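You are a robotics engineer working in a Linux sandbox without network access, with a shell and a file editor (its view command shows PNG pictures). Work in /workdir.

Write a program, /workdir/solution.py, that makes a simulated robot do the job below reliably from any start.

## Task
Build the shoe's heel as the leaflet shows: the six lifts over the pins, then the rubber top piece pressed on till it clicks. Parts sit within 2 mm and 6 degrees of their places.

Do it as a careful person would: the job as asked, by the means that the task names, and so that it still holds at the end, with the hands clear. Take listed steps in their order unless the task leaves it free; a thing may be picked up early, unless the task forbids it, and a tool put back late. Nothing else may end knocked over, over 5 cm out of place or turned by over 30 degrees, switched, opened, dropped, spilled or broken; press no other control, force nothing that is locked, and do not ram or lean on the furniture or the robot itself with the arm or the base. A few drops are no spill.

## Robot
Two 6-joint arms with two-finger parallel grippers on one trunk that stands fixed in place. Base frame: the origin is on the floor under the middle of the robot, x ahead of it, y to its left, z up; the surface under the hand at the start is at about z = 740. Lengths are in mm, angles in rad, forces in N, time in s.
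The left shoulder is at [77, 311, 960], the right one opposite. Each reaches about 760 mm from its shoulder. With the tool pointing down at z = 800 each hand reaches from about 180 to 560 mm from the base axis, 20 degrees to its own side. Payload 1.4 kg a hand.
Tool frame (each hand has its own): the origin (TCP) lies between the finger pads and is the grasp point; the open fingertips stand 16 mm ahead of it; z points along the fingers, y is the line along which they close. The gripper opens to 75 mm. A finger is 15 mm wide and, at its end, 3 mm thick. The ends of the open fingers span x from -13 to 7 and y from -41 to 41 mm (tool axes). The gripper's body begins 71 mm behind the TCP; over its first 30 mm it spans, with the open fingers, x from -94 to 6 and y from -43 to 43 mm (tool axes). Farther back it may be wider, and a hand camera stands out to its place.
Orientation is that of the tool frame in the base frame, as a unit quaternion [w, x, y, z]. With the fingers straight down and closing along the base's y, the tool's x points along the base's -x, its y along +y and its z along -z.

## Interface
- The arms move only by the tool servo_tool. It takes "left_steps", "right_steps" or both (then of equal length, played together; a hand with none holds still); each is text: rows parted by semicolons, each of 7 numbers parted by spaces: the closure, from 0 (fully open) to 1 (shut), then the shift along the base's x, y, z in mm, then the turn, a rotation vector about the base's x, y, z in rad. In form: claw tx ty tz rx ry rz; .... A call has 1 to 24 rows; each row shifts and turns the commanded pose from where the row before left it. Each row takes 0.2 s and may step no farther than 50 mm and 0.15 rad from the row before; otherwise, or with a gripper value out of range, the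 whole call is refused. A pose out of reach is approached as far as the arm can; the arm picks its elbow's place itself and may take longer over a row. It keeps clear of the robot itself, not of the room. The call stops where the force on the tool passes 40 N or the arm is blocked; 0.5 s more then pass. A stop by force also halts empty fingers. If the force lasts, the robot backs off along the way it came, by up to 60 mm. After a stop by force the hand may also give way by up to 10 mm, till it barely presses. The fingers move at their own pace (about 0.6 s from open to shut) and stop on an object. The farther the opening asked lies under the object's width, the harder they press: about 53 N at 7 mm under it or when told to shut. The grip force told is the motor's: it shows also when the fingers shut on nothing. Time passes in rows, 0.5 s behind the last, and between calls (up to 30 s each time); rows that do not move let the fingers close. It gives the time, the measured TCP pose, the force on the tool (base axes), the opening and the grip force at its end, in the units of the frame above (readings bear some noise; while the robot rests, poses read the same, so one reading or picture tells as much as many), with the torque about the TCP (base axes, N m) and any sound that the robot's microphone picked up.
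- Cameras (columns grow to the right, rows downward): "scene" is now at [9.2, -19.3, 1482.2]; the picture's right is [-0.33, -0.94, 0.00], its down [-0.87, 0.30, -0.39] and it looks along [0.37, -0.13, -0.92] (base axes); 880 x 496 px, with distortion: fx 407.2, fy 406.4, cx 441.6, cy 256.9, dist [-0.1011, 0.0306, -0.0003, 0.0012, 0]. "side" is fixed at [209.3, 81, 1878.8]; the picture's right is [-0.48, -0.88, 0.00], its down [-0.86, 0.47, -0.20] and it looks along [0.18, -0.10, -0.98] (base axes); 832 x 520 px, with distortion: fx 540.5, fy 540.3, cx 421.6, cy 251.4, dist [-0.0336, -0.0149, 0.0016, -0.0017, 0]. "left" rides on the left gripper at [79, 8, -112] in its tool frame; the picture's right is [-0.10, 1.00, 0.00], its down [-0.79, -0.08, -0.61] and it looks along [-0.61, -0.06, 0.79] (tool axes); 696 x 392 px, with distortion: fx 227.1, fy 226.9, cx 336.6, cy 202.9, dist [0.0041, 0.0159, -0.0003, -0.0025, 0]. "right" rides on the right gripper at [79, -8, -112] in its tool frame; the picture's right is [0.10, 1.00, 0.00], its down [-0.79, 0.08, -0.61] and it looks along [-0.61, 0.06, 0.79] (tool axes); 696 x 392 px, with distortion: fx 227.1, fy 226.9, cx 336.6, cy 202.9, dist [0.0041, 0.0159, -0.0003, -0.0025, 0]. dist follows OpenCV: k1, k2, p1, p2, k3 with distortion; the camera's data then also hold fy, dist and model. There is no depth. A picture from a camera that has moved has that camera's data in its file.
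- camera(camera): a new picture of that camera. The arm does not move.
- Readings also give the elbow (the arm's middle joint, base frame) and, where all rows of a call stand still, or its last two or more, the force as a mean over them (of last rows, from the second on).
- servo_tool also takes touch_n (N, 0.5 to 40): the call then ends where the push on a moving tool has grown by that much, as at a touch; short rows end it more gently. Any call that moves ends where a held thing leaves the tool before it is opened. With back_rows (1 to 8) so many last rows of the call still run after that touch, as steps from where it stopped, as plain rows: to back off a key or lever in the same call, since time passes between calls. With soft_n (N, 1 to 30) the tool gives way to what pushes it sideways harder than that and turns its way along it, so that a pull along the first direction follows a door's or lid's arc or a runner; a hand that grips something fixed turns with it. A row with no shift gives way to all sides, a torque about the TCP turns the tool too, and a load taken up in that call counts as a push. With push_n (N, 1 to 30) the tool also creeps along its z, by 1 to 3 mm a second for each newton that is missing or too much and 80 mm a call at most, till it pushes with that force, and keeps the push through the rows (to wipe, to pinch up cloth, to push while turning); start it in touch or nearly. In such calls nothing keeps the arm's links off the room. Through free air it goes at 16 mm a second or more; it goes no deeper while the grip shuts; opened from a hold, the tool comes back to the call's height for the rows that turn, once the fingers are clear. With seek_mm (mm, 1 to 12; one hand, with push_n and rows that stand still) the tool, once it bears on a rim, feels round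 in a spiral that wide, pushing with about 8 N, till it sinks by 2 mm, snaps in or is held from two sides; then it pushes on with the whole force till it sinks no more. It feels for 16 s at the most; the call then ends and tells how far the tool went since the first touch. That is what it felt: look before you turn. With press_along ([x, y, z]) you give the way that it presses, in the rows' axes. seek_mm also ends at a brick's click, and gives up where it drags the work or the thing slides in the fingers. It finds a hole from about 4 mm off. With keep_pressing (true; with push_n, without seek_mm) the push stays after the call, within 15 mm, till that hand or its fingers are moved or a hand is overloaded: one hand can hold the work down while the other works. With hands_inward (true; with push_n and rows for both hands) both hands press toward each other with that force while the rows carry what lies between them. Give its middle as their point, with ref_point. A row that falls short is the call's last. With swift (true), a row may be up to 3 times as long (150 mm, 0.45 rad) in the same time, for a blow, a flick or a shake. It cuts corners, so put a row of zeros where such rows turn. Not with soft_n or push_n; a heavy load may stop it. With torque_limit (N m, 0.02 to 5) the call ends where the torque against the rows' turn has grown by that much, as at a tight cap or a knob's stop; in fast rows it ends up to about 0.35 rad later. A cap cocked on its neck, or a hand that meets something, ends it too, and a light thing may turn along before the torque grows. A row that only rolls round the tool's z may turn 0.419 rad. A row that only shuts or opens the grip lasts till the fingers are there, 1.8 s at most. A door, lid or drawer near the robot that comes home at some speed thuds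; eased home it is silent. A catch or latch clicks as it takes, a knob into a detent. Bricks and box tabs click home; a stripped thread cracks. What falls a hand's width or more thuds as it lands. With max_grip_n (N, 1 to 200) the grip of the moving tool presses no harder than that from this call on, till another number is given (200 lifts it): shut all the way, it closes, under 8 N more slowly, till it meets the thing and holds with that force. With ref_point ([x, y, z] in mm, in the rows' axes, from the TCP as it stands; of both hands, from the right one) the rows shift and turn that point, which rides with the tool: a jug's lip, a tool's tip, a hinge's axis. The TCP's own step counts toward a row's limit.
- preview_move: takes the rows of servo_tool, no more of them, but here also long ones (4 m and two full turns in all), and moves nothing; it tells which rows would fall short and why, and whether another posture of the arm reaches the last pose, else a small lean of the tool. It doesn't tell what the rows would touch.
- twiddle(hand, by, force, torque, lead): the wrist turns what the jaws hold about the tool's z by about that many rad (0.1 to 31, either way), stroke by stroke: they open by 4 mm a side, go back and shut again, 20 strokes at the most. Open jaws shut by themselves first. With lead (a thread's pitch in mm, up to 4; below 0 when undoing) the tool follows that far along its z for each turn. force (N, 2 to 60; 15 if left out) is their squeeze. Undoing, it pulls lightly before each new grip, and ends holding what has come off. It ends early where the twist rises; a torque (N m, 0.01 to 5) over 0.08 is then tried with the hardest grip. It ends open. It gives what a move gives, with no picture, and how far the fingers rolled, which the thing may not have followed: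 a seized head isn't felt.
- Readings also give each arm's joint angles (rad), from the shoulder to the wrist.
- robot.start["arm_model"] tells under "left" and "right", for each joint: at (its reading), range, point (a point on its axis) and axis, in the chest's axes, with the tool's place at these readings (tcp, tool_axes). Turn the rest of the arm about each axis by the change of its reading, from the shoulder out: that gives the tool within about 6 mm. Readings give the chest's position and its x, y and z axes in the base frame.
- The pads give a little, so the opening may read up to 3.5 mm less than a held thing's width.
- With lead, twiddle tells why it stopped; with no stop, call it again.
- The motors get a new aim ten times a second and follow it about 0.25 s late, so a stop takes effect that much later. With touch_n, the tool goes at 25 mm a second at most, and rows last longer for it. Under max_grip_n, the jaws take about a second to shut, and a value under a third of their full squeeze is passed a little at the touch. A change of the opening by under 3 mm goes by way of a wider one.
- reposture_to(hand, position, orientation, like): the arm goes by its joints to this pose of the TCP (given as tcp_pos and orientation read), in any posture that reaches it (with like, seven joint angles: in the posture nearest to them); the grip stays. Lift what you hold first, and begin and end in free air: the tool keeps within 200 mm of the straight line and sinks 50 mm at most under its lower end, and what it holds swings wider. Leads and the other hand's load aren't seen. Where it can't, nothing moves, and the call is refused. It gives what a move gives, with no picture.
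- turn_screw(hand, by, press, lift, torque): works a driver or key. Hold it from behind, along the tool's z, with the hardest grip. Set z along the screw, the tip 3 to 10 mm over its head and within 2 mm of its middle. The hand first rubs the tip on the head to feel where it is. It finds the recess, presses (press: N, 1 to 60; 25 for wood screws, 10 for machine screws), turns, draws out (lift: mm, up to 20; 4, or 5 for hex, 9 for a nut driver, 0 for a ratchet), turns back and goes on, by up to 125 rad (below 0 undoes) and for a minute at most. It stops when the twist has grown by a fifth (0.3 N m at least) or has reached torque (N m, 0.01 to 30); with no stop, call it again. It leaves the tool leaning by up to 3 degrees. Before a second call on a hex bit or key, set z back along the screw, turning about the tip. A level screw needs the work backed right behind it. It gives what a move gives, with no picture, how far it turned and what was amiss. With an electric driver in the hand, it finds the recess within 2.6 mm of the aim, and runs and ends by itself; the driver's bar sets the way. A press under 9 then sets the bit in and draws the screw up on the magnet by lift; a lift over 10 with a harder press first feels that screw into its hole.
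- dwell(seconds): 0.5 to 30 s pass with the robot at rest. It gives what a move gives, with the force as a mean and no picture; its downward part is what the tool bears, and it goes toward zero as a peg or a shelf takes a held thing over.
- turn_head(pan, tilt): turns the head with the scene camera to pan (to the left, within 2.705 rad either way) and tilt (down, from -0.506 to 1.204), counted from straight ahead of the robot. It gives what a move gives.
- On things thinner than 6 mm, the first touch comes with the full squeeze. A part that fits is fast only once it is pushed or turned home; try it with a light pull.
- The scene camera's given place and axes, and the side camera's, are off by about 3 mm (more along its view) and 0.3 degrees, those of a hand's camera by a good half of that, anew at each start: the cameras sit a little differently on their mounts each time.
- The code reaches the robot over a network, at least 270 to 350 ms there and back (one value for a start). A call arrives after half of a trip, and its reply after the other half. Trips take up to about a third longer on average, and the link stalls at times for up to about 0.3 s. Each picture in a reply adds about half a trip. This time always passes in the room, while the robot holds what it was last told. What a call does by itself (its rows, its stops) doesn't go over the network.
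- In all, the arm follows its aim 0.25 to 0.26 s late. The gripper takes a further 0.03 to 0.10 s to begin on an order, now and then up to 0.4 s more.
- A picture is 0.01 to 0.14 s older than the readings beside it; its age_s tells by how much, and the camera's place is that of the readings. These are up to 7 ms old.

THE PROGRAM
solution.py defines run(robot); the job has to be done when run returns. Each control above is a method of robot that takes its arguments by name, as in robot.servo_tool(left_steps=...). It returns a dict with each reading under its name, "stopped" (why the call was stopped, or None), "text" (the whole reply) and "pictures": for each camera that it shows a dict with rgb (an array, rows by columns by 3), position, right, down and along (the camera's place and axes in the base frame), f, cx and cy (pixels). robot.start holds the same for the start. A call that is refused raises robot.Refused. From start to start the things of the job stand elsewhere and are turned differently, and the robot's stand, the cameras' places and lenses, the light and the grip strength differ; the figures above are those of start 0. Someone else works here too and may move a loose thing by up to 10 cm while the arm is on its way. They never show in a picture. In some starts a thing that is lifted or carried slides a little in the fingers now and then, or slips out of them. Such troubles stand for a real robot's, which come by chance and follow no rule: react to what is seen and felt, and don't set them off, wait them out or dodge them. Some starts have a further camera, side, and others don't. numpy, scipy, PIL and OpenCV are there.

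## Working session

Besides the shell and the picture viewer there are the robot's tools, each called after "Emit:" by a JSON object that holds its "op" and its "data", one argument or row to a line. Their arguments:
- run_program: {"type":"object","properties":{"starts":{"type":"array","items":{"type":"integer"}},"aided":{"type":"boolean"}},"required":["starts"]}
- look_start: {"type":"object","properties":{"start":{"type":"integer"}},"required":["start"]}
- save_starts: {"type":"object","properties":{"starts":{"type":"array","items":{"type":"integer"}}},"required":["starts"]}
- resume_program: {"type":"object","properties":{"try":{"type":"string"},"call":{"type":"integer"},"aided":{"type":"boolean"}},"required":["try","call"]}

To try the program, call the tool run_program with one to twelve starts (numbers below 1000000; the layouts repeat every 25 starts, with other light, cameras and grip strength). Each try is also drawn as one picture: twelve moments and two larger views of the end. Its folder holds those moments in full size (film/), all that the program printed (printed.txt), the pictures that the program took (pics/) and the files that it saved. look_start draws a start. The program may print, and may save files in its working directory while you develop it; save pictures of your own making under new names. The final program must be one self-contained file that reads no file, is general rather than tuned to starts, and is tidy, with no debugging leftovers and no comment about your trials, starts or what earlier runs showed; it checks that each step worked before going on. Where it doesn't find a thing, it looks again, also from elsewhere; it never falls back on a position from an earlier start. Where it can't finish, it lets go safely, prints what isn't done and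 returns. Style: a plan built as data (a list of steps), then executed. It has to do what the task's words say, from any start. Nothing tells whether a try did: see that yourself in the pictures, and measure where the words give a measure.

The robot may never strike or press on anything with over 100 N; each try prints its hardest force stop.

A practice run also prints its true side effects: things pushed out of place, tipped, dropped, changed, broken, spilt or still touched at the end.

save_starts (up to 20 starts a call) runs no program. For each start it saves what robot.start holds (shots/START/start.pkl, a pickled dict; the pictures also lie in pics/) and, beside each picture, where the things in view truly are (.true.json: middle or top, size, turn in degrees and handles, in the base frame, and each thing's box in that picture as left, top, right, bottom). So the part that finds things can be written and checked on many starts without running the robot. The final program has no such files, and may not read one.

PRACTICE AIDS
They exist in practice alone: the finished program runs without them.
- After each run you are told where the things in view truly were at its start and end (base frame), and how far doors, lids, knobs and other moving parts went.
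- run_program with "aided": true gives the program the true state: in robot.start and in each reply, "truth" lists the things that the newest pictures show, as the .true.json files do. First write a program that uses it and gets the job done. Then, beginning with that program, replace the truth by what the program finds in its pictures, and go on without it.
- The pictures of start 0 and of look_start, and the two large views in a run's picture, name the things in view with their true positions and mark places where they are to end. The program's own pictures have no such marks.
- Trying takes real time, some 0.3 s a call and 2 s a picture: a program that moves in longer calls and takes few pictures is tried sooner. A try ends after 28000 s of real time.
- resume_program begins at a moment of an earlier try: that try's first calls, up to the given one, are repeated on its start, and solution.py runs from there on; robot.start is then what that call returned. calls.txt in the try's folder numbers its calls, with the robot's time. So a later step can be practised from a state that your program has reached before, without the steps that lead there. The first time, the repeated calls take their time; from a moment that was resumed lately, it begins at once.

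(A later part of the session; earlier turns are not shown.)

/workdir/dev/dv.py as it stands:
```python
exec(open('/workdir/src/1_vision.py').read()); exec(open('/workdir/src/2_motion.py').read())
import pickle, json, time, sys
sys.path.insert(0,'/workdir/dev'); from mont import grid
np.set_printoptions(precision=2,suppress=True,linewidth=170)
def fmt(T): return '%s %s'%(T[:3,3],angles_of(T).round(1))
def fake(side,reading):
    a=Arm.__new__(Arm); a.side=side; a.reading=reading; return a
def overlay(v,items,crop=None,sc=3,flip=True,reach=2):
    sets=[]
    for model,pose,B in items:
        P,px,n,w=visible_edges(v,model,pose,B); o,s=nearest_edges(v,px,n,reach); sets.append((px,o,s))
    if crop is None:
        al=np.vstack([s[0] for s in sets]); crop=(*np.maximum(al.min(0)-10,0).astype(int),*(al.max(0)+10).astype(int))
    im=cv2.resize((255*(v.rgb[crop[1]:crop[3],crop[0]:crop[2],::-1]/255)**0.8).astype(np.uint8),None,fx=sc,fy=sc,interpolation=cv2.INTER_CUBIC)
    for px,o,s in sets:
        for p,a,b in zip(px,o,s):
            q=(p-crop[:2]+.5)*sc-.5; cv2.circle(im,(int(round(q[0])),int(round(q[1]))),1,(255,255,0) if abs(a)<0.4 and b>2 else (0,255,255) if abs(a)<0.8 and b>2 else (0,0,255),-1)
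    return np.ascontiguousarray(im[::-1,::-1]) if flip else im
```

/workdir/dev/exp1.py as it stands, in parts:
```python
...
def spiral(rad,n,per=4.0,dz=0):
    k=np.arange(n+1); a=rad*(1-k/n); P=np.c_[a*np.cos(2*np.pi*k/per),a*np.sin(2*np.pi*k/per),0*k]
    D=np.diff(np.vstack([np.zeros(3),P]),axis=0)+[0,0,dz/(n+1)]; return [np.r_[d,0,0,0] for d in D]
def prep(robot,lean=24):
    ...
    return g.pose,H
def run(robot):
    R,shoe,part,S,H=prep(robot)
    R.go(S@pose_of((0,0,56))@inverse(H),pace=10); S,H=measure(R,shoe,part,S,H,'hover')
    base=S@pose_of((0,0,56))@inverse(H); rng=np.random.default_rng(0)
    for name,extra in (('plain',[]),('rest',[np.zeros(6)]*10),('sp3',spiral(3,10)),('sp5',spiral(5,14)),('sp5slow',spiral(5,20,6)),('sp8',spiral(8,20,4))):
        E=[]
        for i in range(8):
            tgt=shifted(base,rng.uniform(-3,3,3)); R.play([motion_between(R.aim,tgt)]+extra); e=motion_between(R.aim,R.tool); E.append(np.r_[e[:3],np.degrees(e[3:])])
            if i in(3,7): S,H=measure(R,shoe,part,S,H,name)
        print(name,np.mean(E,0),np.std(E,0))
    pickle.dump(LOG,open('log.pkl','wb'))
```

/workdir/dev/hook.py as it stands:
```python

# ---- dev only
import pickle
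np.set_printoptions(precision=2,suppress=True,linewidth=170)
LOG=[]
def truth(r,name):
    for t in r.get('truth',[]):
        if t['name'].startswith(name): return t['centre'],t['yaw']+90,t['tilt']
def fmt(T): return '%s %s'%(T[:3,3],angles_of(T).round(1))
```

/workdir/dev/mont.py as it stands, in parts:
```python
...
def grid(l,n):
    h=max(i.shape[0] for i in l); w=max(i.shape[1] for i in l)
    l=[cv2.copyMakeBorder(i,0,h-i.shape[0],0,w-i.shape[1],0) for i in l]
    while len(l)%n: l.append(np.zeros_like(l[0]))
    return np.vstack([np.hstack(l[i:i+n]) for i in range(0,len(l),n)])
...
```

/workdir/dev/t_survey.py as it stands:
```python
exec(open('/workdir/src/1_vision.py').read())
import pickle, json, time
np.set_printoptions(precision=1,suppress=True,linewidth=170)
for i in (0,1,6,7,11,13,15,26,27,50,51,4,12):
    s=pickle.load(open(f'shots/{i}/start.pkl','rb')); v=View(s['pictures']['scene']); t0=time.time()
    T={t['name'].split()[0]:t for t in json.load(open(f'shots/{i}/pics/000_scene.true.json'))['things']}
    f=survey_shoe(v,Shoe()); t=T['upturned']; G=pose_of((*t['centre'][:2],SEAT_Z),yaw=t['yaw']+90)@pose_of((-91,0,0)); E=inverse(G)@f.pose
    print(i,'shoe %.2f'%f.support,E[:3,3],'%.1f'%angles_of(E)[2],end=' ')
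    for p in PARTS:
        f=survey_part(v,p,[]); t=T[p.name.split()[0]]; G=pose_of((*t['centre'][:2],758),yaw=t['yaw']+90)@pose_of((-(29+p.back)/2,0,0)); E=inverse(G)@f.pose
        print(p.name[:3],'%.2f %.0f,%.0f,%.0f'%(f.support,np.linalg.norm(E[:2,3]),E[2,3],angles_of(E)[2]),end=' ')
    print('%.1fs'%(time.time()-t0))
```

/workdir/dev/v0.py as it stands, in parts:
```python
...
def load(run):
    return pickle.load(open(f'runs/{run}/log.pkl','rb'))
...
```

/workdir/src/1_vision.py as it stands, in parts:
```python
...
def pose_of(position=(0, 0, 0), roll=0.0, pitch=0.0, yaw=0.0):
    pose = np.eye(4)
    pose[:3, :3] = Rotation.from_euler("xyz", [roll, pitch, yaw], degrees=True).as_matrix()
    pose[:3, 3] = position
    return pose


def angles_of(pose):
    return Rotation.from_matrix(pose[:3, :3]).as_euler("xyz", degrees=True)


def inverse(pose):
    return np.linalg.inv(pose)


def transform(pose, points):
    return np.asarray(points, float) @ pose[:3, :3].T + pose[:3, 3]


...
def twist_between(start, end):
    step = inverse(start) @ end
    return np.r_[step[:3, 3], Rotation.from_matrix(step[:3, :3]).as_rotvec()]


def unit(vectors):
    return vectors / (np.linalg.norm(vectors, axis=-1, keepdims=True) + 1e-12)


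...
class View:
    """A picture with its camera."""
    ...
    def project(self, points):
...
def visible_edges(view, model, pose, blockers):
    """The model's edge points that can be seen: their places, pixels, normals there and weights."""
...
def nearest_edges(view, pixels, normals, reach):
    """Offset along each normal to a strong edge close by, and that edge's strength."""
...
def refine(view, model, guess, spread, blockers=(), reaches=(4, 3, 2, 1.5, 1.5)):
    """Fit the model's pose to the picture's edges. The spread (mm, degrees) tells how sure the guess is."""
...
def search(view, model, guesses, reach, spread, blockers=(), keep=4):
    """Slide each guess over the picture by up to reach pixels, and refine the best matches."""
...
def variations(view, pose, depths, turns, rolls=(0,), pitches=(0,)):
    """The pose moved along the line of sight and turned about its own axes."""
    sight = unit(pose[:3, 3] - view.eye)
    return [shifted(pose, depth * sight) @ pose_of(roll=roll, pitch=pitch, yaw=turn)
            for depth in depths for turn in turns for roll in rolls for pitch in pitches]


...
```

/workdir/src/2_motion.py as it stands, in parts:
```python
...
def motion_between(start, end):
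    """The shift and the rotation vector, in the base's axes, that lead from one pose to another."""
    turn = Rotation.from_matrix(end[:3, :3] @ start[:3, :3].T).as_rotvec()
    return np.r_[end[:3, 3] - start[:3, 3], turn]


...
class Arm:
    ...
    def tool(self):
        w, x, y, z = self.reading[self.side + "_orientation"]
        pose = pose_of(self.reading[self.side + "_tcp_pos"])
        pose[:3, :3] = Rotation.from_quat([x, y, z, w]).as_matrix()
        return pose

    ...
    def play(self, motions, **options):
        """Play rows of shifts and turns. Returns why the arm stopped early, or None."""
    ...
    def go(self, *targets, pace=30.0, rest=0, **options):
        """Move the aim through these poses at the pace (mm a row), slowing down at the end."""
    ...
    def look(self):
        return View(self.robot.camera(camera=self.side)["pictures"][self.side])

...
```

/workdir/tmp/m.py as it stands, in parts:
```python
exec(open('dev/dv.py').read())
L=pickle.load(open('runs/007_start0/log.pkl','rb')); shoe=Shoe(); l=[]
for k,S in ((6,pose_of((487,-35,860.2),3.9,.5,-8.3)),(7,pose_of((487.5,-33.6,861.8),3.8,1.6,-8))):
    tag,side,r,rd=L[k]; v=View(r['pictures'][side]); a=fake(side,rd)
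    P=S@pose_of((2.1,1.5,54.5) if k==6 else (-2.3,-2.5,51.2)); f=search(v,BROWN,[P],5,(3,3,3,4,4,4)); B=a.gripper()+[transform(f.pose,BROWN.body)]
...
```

View /workdir/tmp/a.png

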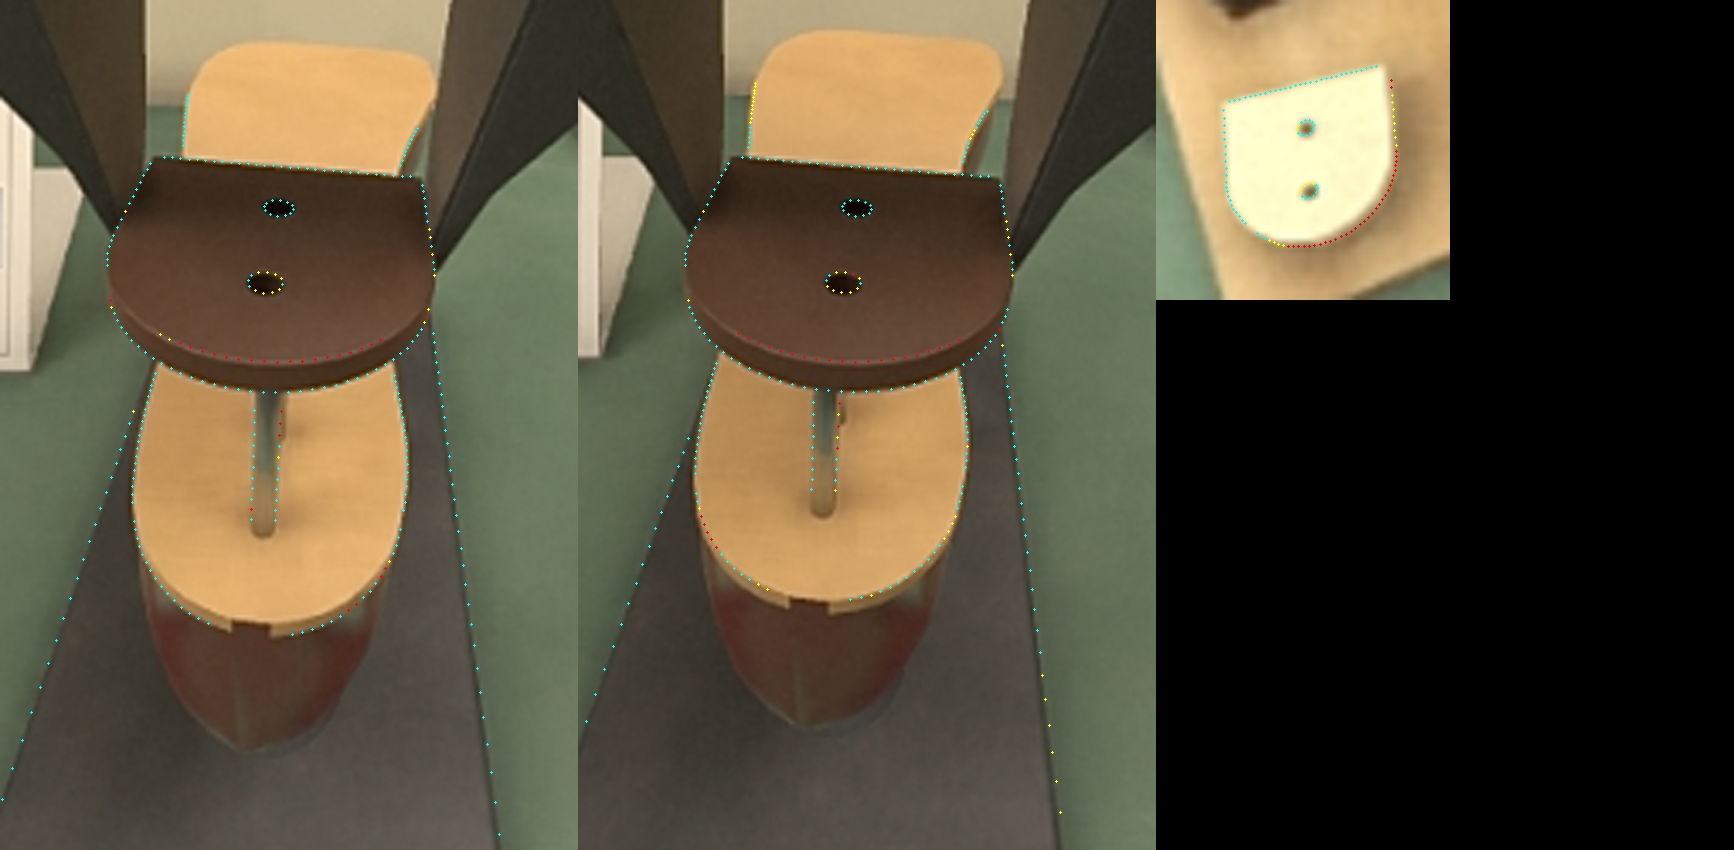

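```bash
cd /workdir; sed -i "s/for t in json.load(open(f'shots\/{i}\/pics\/000_scene.true.json'))\['things'\]}/for t in json.load(open(f'shots\/{i}\/pics\/000_scene.true.json'))['things'] if 'tray' not in t['name']}/" dev/t_survey.py
python3 - <<'E'
s=open('dev/exp1.py').read(); s=s[:s.index('def run(robot)')]; open('dev/expbase.py','w').write(s)
E
cat > dev/exp2.py <<'E'
def run(robot):
    R,shoe,part,S,H=prep(robot)
    S=pose_of((487.3,-35.1,860.5),3.9,0.5,-8.3); H[:3,3]=[8.1,0.7,13.4]
    def rel(): return inverse(S)@R.tool@H
    def place(tgt):
        R.go(tgt,pace=10)
        for i in range(2):
            R.play([motion_between(R.tool,tgt) if i else np.zeros(6)]+spiral(3,10))
    for k,(dx,dy,yw) in enumerate([(0,0,0),(1,0,0),(-1,0,0),(2,0,0),(-2,0,0),(3,0,0),(-3,0,0),(0,1,0),(0,-1,0),(0,2,0),(0,-2,0),(0,3,0),(0,-3,0),(0,0,5),(0,0,-8)]):
        place(S@pose_of((dx,dy,46),yaw=yw)@inverse(H)); a=rel(); f0=np.array(R.reading['right_contact_force'])
        st=R.play([np.r_[0,0,-1.5,0,0,0]]*12,touch_n=8); b=rel()
        print((dx,dy,yw),a[:3,3].round(1),'->',b[:3,3].round(1),(np.array(R.reading['right_contact_force'])-f0).round(0),st and st[:50],R.reading.get('sound'))
        v=look(R,'ins'); f=refine(v,part,R.tool@H,(3,3,3,4,4,4)); print('    H',fmt(inverse(H)@inverse(R.tool)@f.pose),truth(R.r,'brown'))
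        if k==0: print(R.reading['text'])
        R.play([np.r_[0,0,(50-b[2,3])/8,0,0,0]]*8)
    pickle.dump(LOG,open('log.pkl','wb'))
E
cat src/1_vision.py src/2_motion.py dev/hook.py dev/expbase.py dev/exp2.py > solution.py
```

```text
(no output)
```

Emit:
{"op": "run_program", "data": {
  "starts": [0],
  "aided": true
}}

```text
start 0: the program ran to its end; ended at 210 s after 105 calls; force stops 0; side effects: heel lift1 is still touched; picture: runs/008_start0/film.png
truly, at the start (base frame, mm): upturned shoe middle [575.0, -56.0, 820.0], turned -99.0 degrees; brown heel lift middle [524.0, -373.0, 761.0], turned -97.0 degrees; cream heel lift middle [458.0, 256.0, 761.0], turned -95.0 degrees; red heel lift middle [461.0, -261.0, 761.0], turned -90.0 degrees; blue heel lift middle [563.0, 177.0, 761.0], turned -88.0 degrees; green heel lift middle [472.0, 166.0, 761.0], turned -73.0 degrees; orange heel lift middle [552.0, -286.0, 761.0], turned -114.0 degrees; rubber top piece middle [553.0, 268.0, 762.0], turned -83.0 degrees; heel lift board middle [492.0, -317.0, 749.0], turned -105.0 degrees; cream tray middle [383.0, 735.0, 757.0], turned -90.0 degrees; heel lift board middle [508.0, 216.0, 749.0], turned -83.0 degrees
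truly, at the end (base frame, mm): upturned shoe middle [575.0, -56.0, 820.0], turned -99.0 degrees; brown heel lift middle [484.0, -42.0, 911.0], turned -107.0 degrees; cream heel lift middle [458.0, 256.0, 761.0], turned -95.0 degrees; red heel lift middle [461.0, -261.0, 761.0], turned -90.0 degrees; blue heel lift middle [563.0, 177.0, 761.0], turned -88.0 degrees; green heel lift middle [472.0, 166.0, 761.0], turned -73.0 degrees; orange heel lift middle [552.0, -286.0, 761.0], turned -114.0 degrees; rubber top piece middle [553.0, 268.0, 762.0], turned -83.0 degrees; heel lift board middle [508.0, 216.0, 749.0], turned -83.0 degrees; heel lift board middle [492.0, -317.0, 749.0], turned -105.0 degrees; heel leaflet middle [735.0, 265.0, 873.0], turned -89.0 degrees; cream tray middle [383.0, 735.0, 757.0], turned -90.0 degrees
2.0, 904.0], -9.0, 0)
(-1, 0, 0) [-1.4  1.  47.8] -> [-1.1 -0.7 44.5] [-10.  -7.  -4.] stopped in row 4 (right hand): the force on the to None
    H [0.12 0.37 0.43] [ 0.  -0.2 -0.1] ([482.0, -42.0, 907.0], -9.0, 0)
(2, 0, 0) [ 1.8  0.3 46.1] -> [ 1.8  0.2 45.6] [0. 1. 1.] stopped in row 3 (right hand): the force on the to None
    H [0.08 0.24 0.37] [ 0.1 -0.2 -0. ] ([485.0, -41.0, 908.0], -9.0, 0)
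(-2, 0, 0) [-2.1 -0.8 46.3] -> [-3.  -2.2 44.2] [-2. -1. -1.] stopped in row 2 (right hand): the force on the to None
    H [0.54 0.17 0.54] [ 0.  -0.2 -0.1] ([480.0, -43.0, 907.0], -9.0, 0)
(3, 0, 0) [ 3.6  1.6 49.7] -> [ 2.3  0.7 42.6] [-2. -2. -2.] stopped in row 6 (right hand): the force on the to None
    H [0.36 0.19 0.24] [-0.  -0.2 -0.1] ([485.0, -41.0, 905.0], -9.0, 1)
(-3, 0, 0) [-3.5 -0.7 47.2] -> [-2.2 -0.6 45.9] [ 0. -0.  0.] stopped in row 5 (right hand): the force on the to None
    H [0.29 0.13 0.34] [ 0.  -0.2 -0.2] ([481.0, -42.0, 908.0], -9.0, 1)
(0, 1, 0) [ 0.4  1.6 46.3] -> [ 0.9  1.9 45.6] [3. 2. 1.] stopped in row 2 (right hand): the force on the to None
    H [0.5  0.14 0.39] [-0.  -0.2 -0.1] ([484.0, -39.0, 908.0], -9.0, 1)
(0, -1, 0) [ 0.4 -1.5 45.4] -> [-0.1 -1.4 42.3] [-3. -1. -1.] stopped in row 4 (right hand): the force on the to None
    H [-0.01  0.53  0.41] [ 0.  -0.2 -0.1] ([483.0, -42.0, 905.0], -9.0, 0)
(0, 2, 0) [-0.5  2.  45.3] -> [ 0.1  1.5 41.8] [ 1.  1. -0.] stopped in row 6 (right hand): the force on the to None
    H [0.26 0.56 0.26] [-0.  -0.3 -0.2] ([483.0, -40.0, 904.0], -9.0, 0)
(0, -2, 0) [-0.2 -2.1 45.2] -> [-0.4 -2.3 44.3] [-2. -0. -0.] stopped in row 2 (right hand): the force on the to None
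    H [0.07 0.2  0.44] [ 0.  -0.2  0. ] ([482.0, -43.0, 907.0], -9.0, 0)
(0, 3, 0) [-0.5  2.6 44.9] -> [-0.7  2.6 41.8] [ 0.  1. -1.] stopped in row 4 (right hand): the force on the to None
    H [0.33 0.24 0.16] [-0.  -0.3 -0.1] ([483.0, -39.0, 904.0], -9.0, 0)
(0, -3, 0) [-0.7 -3.7 48. ] -> [ 0.3 -4.1 45.7] [ 1.  1. -1.] stopped in row 5 (right hand): the force on the to None
    H [-0.13  0.6   0.14] [-0.1 -0.1 -0.1] ([483.0, -45.0, 908.0], -9.0, 1)
(0, 0, 5) [-0.5 -0.  44.2] -> [-0.6  0.1 42.1] [ 1. -0.  1.] stopped in row 3 (right hand): the force on the to None
    H [0.7  0.63 0.33] [-0.1 -0.3 -0.2] ([482.0, -41.0, 904.0], -4.0, 0)
(0, 0, -8) [ 0.2 -0.6 43.8] -> [ 0.7 -0.8 42.6] [2. 3. 2.] stopped in row 2 (right hand): the force on the to None
    H [0.44 0.18 0.32] [-0.1 -0.1  0. ] ([484.0, -42.0, 905.0], -17.0, 0)
```

```bash
cd /workdir; sed -n 7,9p runs/008_start0/printed.txt | cut -c1-250; grep -i -m3 "stopped" runs/008_start0/printed.txt | cut -c1-300; cat > dev/exp2.py <<'E'
def circle(rad,n,dz):
    k=np.arange(n); P=np.c_[rad*np.cos(np.pi*k/2),rad*np.sin(np.pi*k/2),0*k]; P=np.vstack([np.zeros(3),P,np.zeros(3)])
    return [np.r_[d,0,0,0] for d in np.diff(P,axis=0)+[0,0,dz/(n+1)]]
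def run(robot):
    R,shoe,part,S,H=prep(robot)
    S=pose_of((487.3,-35.1,860.5),3.9,0.5,-8.3); H[:3,3]=[8.1,0.7,13.4]
    def rel(): return inverse(S)@R.tool@H
    def place(tgt):
        R.go(tgt,pace=10); R.play(spiral(3,10))
    for mode in ('plain','circle','push','seek'):
      print(mode)
      for k,(dx,dy,yw) in enumerate([(0,0,0),(1.5,0,0),(-1.5,0,0),(3,0,0),(-3,0,0),(0,1.5,0),(0,-1.5,0),(0,3,0),(0,0,6)]):
        place(S@pose_of((dx,dy,47),yaw=yw)@inverse(H)); a=rel(); f0=np.array(R.reading['right_contact_force']); t0=R.reading['t']
        if mode=='plain': st=R.play([np.r_[0,0,-1.2,0,0,0]]*12)
        if mode=='circle': st=R.play(circle(2.5,22,-14))
        if mode=='push': st=R.play([np.zeros(6)]*8,push_n=6,press_along=[0,0,-1]); R.aim=R.tool
        if mode=='seek': st=R.play([np.zeros(6)]*2,push_n=8,seek_mm=4,press_along=[0,0,-1]); R.aim=R.tool
        b=rel()
        v=look(R,'ins'); f=refine(v,part,R.tool@H,(3,3,3,4,4,4)); E=inverse(H)@inverse(R.tool)@f.pose
        print((dx,dy,yw),a[:3,3].round(1),'->',b[:3,3].round(1),np.array(R.reading['right_contact_force']).round(0),st and st[:20],'%.0fs'%(R.reading['t']-t0),'dH',E[2,3].round(1),angles_of(E).round(0),*truth(R.r,'brown'))
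        if k==0 and mode in('push','seek'): print([l for l in R.reading['text'].split('\n') if not l.startswith(('left','right_','chest','head'))])
        R.play([np.r_[0,0,(52-b[2,3])/8,0,0,0]]*8)
    pickle.dump(LOG,open('log.pkl','wb'))
E
cat src/1_vision.py src/2_motion.py dev/hook.py dev/expbase.py dev/exp2.py > solution.py
```

```text
(0, 0, 0) [ 0.5  0.7 48. ] -> [-0.4  0.2 47. ] [ 0. -2. -1.] stopped in row 2 (right hand): the force on the to None
    H [0.51 0.21 0.25] [ 0.1 -0.2 -0. ] ([483.0, -41.0, 910.0], -9.0, 0)
t: 34.0
(0, 0, 0) [ 0.5  0.7 48. ] -> [-0.4  0.2 47. ] [ 0. -2. -1.] stopped in row 2 (right hand): the force on the to None
stopped in row 2 (right hand): the force on the tool changed by as much as was asked; the commanded pose now lies on the row's line, as far along as the tool got
(1, 0, 0) [ 1.3 -0.4 45.8] -> [ 0.9 -1.2 41.8] [-9. -7. -3.] stopped in row 4 (right hand): the force on the to None
```

Emit:
{"op": "run_program", "data": {
  "starts": [0],
  "aided": true
}}

```text
start 0: the program ran to its end; ended at 545 s after 195 calls; force stops 0; side effects: heel lift1 is still touched; picture: runs/009_start0/film.png
truly, at the start (base frame, mm): upturned shoe middle [575.0, -56.0, 820.0], turned -99.0 degrees; brown heel lift middle [524.0, -373.0, 761.0], turned -97.0 degrees; cream heel lift middle [458.0, 256.0, 761.0], turned -95.0 degrees; red heel lift middle [461.0, -261.0, 761.0], turned -90.0 degrees; blue heel lift middle [563.0, 177.0, 761.0], turned -88.0 degrees; green heel lift middle [472.0, 166.0, 761.0], turned -73.0 degrees; orange heel lift middle [552.0, -286.0, 761.0], turned -114.0 degrees; rubber top piece middle [553.0, 268.0, 762.0], turned -83.0 degrees; heel lift board middle [492.0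, -317.0, 749.0], turned -105.0 degrees; cream tray middle [383.0, 735.0, 757.0], turned -90.0 degrees; heel lift board middle [508.0, 216.0, 749.0], turned -83.0 degrees
truly, at the end (base frame, mm): upturned shoe middle [575.0, -56.0, 820.0], turned -99.0 degrees; brown heel lift middle [485.0, -42.0, 870.0], turned -96.0 degrees; cream heel lift middle [458.0, 256.0, 761.0], turned -95.0 degrees; red heel lift middle [461.0, -261.0, 761.0], turned -90.0 degrees; blue heel lift middle [563.0, 177.0, 761.0], turned -88.0 degrees; green heel lift middle [472.0, 166.0, 761.0], turned -73.0 degrees; orange heel lift middle [552.0, -286.0, 761.0], turned -114.0 degrees; rubber top piece middle [553.0, 268.0, 762.0], turned -83.0 degrees; heel lift board middle [508.0, 216.0, 749.0], turned -83.0 degrees; heel lift board middle [492.0, -317.0, 749.0], turned -105.0 degrees; heel leaflet middle [735.0, 265.0, 873.0], turned -89.0 degrees; cream tray middle [383.0, 735.0, 757.0], turned -90.0 degrees
9] -> [-0.1 -0.5 37.7] [0. 1. 0.] None 6s dH 2.0 [-0. -0. -0.] [483.0, -42.0, 902.0] -3.0 0
push
(0, 0, 0) [-1.2 -1.2 48.5] -> [ 0.4 -1.9 25.9] [1. 0. 1.] None 2s dH 1.2 [ 1. -5.  1.] [484.0, -42.0, 891.0] -9.0 0
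['t: 241.2', "right joints allow a turn about the tool's z of: [1.396, -2.793]"]
(1.5, 0, 0) [ 0.8  0.4 46.7] -> [ 1.5 -2.5 22.6] [-6. -4. -0.] None 2s dH 2.4 [-0. -0. -0.] [484.0, -42.0, 887.0] -9.0 0
(-1.5, 0, 0) [-1.9  1.4 46.1] -> [-1.6  0.9 36.9] [4. 1. 5.] None 2s dH 2.3 [-0. -0. -0.] [482.0, -40.0, 902.0] -9.0 1
(3, 0, 0) [ 2.2 -0.  38.4] -> [ 2.1 -1.5 24.6] [2. 1. 1.] None 2s dH 2.3 [-0.  0. -0.] [485.0, -42.0, 889.0] -9.0 0
(-3, 0, 0) [-2.4 -1.8 40.9] -> [-1.2 -0.9 37.2] [3. 3. 5.] None 2s dH 2.5 [-0.  0. -0.] [482.0, -42.0, 902.0] -9.0 1
(0, 1.5, 0) [ 0.2  0.5 37.2] -> [ 0.3 -1.9 17.2] [1. 1. 2.] None 2s dH 2.3 [-0.  0. -0.] [484.0, -42.0, 882.0] -9.0 1
(0, -1.5, 0) [-1.2 -1.6 42. ] -> [-0.6 -1.8 37.1] [1. 1. 3.] None 2s dH 2.4 [-0.  0. -0.] [482.0, -42.0, 902.0] -9.0 1
(0, 3, 0) [ 1.1  1.3 38.8] -> [ 0.4  1.9 36.6] [4. 3. 6.] None 2s dH 2.4 [-0.  0. -0.] [485.0, -40.0, 902.0] -9.0 0
(0, 0, 6) [ 0.8  1.6 37.5] -> [ 1.2  1.9 37. ] [4. 3. 7.] None 2s dH 2.3 [-0.  0. -0.] [484.0, -39.0, 902.0] -3.0 1
seek
(0, 0, 0) [-0.3  0.8 37.3] -> [ 1.3  1.7 36.7] [-4. -2.  8.] None 18s dH 2.6 [-0.  1. -0.] [485.0, -40.0, 903.0] -10.0 6
['t: 344.8', "right joints allow a turn about the tool's z of: [1.396, -2.793]", 'the right tool went since the first touch: [0.9, -0.3, 1.4]']
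(1.5, 0, 0) [ 0.8 -0.3 35.4] -> [ 1.2 -2.1  4.3] [-2. -2. -0.] stopped in row 2 (ri 10s dH 1.6 [ 0. -2.  0.] [485.0, -42.0, 869.0] -9.0 1
(-1.5, 0, 0) [-4.  -1.7 43.4] -> [ 2.1 -2.4  3.5] [2. 1. 1.] stopped in row 2 (ri 17s dH 2.9 [ 2. -1.  3.] [485.0, -42.0, 868.0] -10.0 5
(3, 0, 0) [ 1.4 -0.7 44. ] -> [ 2.7 -3.1  1.5] [-8. -4.  8.] None 20s dH 1.9 [-0. -2.  0.] [485.0, -42.0, 869.0] -9.0 2
(-3, 0, 0) [ 1.8 -1.9 12.5] -> [ 3.5 -3.5  1.5] [-5.  0. 12.] None 18s dH 1.8 [-0. -2.  0.] [485.0, -42.0, 869.0] -9.0 2
(0, 1.5, 0) [ 2.7 -2.6 15.5] -> [ 3.9 -3.7  1.6] [-8. -1. 11.] None 19s dH 2.1 [ 0. -2.  0.] [485.0, -42.0, 869.0] -8.0 3
(0, -1.5, 0) [ 3.6 -2.8 12.3] -> [0.2 0.6 1. ] [-0. -2. 11.] None 18s dH 1.7 [ 1. -3.  1.] [485.0, -41.0, 868.0] -10.0 5
(0, 3, 0) [-1.1  0.5 18.1] -> [0.  0.  1.1] [-0. -2. 11.] None 19s dH 1.9 [ 0. -3.  1.] [485.0, -41.0, 869.0] -10.0 1
(0, 0, 6) [-0.5  0.6 16.3] -> [0.  0.6 3. ] [-6. -4. 11.] None 18s dH 2.3 [ 1. -2.  1.] [485.0, -42.0, 870.0] -6.0 2
```

```bash
cd /workdir; sed -n '7,31p' runs/009_start0/printed.txt | cut -c1-250
```

```text
plain
(0, 0, 0) [-0.3  0.  45.4] -> [ 0.8 -0.8 36.5] [2. 2. 2.] None 3s dH 2.3 [-0. -0.  0.] [484.0, -41.0, 901.0] -9.0 1
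(1.5, 0, 0) [ 1.4 -0.3 45.2] -> [ 1.4 -1.4 33.2] [2. 1. 0.] None 3s dH 2.2 [-0. -0. -0.] [484.0, -42.0, 898.0] -9.0 1
(-1.5, 0, 0) [-1.8 -1.6 43.9] -> [ 0.2 -0.8 32.1] [3. 1. 1.] None 3s dH 2.3 [-0. -0. -0.] [484.0, -42.0, 897.0] -9.0 1
(3, 0, 0) [ 2.2 -0.7 44.4] -> [ 3.5 -0.6 37.7] [6. 4. 5.] None 3s dH 2.1 [-0. -0. -0.] [486.0, -42.0, 902.0] -9.0 1
(-3, 0, 0) [-3.3 -0.5 46.3] -> [-3.1 -1.5 37.6] [4. 4. 4.] None 3s dH 2.3 [-0. -0. -0.] [481.0, -42.0, 902.0] -9.0 1
(0, 1.5, 0) [-0.1  1.1 46.7] -> [-0.3  0.6 36.7] [3. 2. 3.] None 3s dH 2.2 [-0. -0. -0.] [484.0, -41.0, 902.0] -9.0 1
(0, -1.5, 0) [-1.2 -2.5 43.6] -> [ 0.9 -2.2 31.8] [2. 2. 1.] None 3s dH 2.1 [-0.  0. -0.] [484.0, -42.0, 896.0] -9.0 1
(0, 3, 0) [-0.   2.1 46. ] -> [ 1.1  1.9 37.8] [3. 2. 3.] None 3s dH 1.8 [-0. -0. -0.] [485.0, -40.0, 902.0] -9.0 1
(0, 0, 6) [-0.  -0.5 45.7] -> [ 0.7 -0.8 37.1] [2. 3. 3.] None 3s dH 2.2 [ 0. -0. -0.] [483.0, -42.0, 902.0] -3.0 1
circle
(0, 0, 0) [-0.4  0.  45.5] -> [ 0.6 -0.5 35.1] [2. 1. 1.] None 5s dH 2.1 [-0. -0. -0.] [484.0, -41.0, 899.0] -9.0 1
(1.5, 0, 0) [ 0.9  0.5 47.1] -> [ 2.1 -1.3 35.5] [4. 5. 1.] None 5s dH 1.9 [-0. -0. -0.] [485.0, -42.0, 900.0] -9.0 0
(-1.5, 0, 0) [-1.8 -1.2 46.3] -> [ 0.1 -0.4 35.1] [5. 2. 2.] None 5s dH 2.2 [-0.  0. -0.] [484.0, -42.0, 899.0] -9.0 1
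(3, 0, 0) [ 2.3  0.1 48.2] -> [ 3.7 -0.2 37.8] [5. 3. 3.] None 5s dH 2.3 [-0.  0. -0.] [487.0, -42.0, 902.0] -9.0 1
(-3, 0, 0) [-3.5 -0.5 47.3] -> [-2.  -0.4 37.6] [-2. -1.  1.] None 5s dH 2.3 [-0.  0. -0.] [482.0, -41.0, 902.0] -9.0 1
(0, 1.5, 0) [-1.4  0.6 45.2] -> [ 0.5  1.2 37.7] [4. 2. 3.] None 5s dH 2.0 [-0.  0. -0.] [484.0, -40.0, 902.0] -9.0 1
(0, -1.5, 0) [ 0.1 -0.9 48.4] -> [ 0.5 -1.6 35.1] [ 0.  1. -0.] None 6s dH 1.8 [-0. -0. -0.] [484.0, -42.0, 899.0] -9.0 0
(0, 3, 0) [-0.3  2.5 47.7] -> [ 1.3  3.7 37.7] [4. 4. 3.] None 6s dH 2.1 [-0. -0. -0.] [486.0, -38.0, 902.0] -9.0 0
(0, 0, 6) [-1.3 -1.5 45.9] -> [-0.1 -0.5 37.7] [0. 1. 0.] None 6s dH 2.0 [-0. -0. -0.] [483.0, -42.0, 902.0] -3.0 0
push
(0, 0, 0) [-1.2 -1.2 48.5] -> [ 0.4 -1.9 25.9] [1. 0. 1.] None 2s dH 1.2 [ 1. -5.  1.] [484.0, -42.0, 891.0] -9.0 0
['t: 241.2', "right joints allow a turn about the tool's z of: [1.396, -2.793]"]
(1.5, 0, 0) [ 0.8  0.4 46.7] -> [ 1.5 -2.5 22.6] [-6. -4. -0.] None 2s dH 2.4 [-0. -0. -0.] [484.0, -42.0, 887.0] -9.0 0
(-1.5, 0, 0) [-1.9  1.4 46.1] -> [-1.6  0.9 36.9] [4. 1. 5.] None 2s dH 2.3 [-0. -0. -0.] [482.0, -40.0, 902.0] -9.0 1
```

```bash
cd /workdir
cat > dev/fitfinger.py <<'E'
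exec(open('dev/dv.py').read())
from scipy.optimize import least_squares
class F:
    par=np.array([-4,-34,40.5,52.,16.,0,0])
    def edges(s,view,pose):
        xa,xb,ya,yb,zt,c1,c2=s.par; u=np.linspace(0.06,1,16)[:,None]; b=u*(1-u)*4
        A0,A1=np.array([xa,37.5,zt]),np.array([xb,37.5,-30]); B0,B1=np.array([7,ya,zt]),np.array([7,yb,-30]); C0=np.array([7,38.2,zt]);C1=np.array([7,39.8,zt])
        P=np.vstack([A0+u*(A1-A0)+b*[c1,0,0],B0+u*(B1-B0)+b*[0,c2,0],C0,C1]); T=unit(np.vstack([np.tile(A1-A0,(16,1)),np.tile(B1-B0,(16,1)),C1-C0,C1-C0]))
        return np.vstack([P,P*[1,-1,1]]),np.vstack([T,T*[1,-1,1]]),np.ones(68)
V=[];T0=[];m=F()
for i in list(range(16))+[25,26,27,28,50,51]:
    s=pickle.load(open(f'shots/{i}/start.pkl','rb'))
    for h in ('right','left'): V.append(View(s['pictures'][h])); T0.append(fake(h,s).tool)
Ts=[search(v,m,variations(v,T,(-3,0,3),(0,)),8,(3,3,3,.1,.1,.1)).pose for v,T in zip(V,T0)]
for rng in (3,2,2,1.5,1.5):
    obs=[]
    for v,T in zip(V,Ts):
        P,px,n,w=visible_edges(v,m,T,[]); o,g=nearest_edges(v,px,n,rng); obs.append((px+o[:,None]*n,n,g*g/(g*g+25)))
    d0=np.array([twist_between(a,b)[:3] for a,b in zip(T0,Ts)]); p0=m.par.copy()
    def f(x):
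        m.par=p0+x[:7]; P=m.edges(0,0)[0]; d=x[7:].reshape(-1,3); o=[(d*0.15).ravel(),[10*(m.par[4]-16)]]
        for v,T,dd,(q,n,w) in zip(V,T0,d,obs): o.append(((v.project(transform(T,P+dd))-q)*n).sum(1)*w)
        return np.concatenate(o)
    r=least_squares(f,np.r_[np.zeros(7),d0.ravel()],loss='cauchy',f_scale=0.4,max_nfev=8); m.par=p0+r.x[:7]; d=r.x[7:].reshape(-1,3); Ts=[T@pose_of(dd) for T,dd in zip(T0,d)]
print(m.par,np.median(abs(r.fun))); print(d[0::2].mean(0),d[0::2].std(0),d[1::2].mean(0),d[1::2].std(0)); print(d[:6].tolist())
print(np.array([refine(v,m,T,(3,3,3,.1,.1,.1)).support for v,T in zip(V,Ts)]))
cv2.imwrite('tmp/a.png',grid([overlay(V[k],[(m,Ts[k],[])],(225,150,465,250),3) for k in (0,1,24,25)],2))
E
python3 dev/fitfinger.py
```

```text
[ -9.18 -37.07  40.08  50.45  11.32  -1.2   -2.2 ] 0.1915837632234103
[ 1.48 -0.55 -0.18] [1.33 0.95 1.49] [0.88 0.06 0.12] [1.12 1.06 1.8 ]
[[-1.0655642877401321, 0.37212353662483244, 3.968317627255304], [1.0719605767631815, -0.9642033548550661, -1.4237893271855049], [3.936285598353757, 0.11431864558393318, -1.4927176188854112], [-0.24994853706192383, 1.2583674702978287, 0.26709622387628407], [1.1756626940319843, -1.701323773338771, -0.46453718880072853], [-0.011425303429331051, 1.5478903912497939, 2.11918845373895]]
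[0.84 0.79 0.82 0.83 0.77 0.57 0.84 0.81 0.7  0.81 0.78 0.82 0.83 0.79 0.81 0.84 0.77 0.72 0.76 0.84 0.82 0.77 0.84 0.79 0.82 0.82 0.8  0.78 0.85 0.79 0.86 0.82 0.78
 0.67 0.85 0.83 0.84 0.78 0.79 0.82 0.82 0.69 0.8  0.84]
```

View /workdir/tmp/a.png

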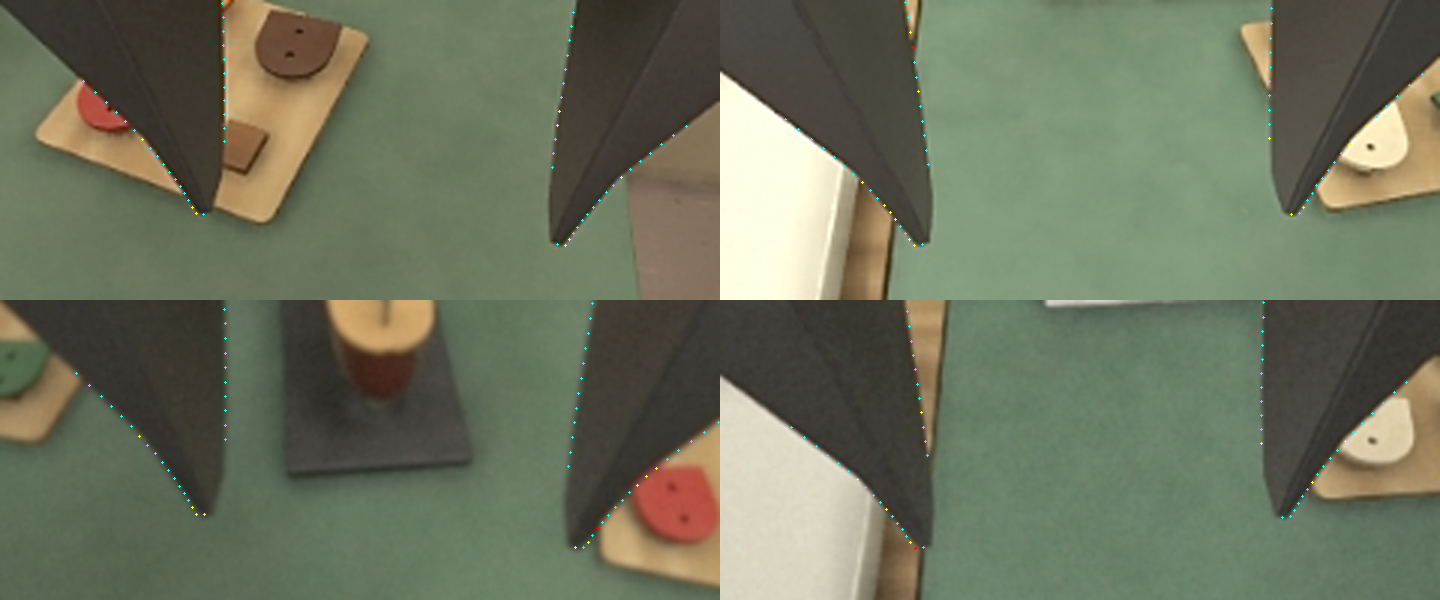

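```bash
cd /workdir && ls && ls runs dev src
```

```text
dev
pics
runs
shots
solution.py
src
start0
tmp
dev:
dv.py
exp1.py
exp2.py
expbase.py
fitfinger.py
fitshoe.py
hook.py
kin.py
mont.py
t_survey.py
v0.py
xlib.py

runs:
004_start12
005_start0
006_start0
007_start0
008_start0
009_start0

src:
1_vision.py
2_motion.py
```

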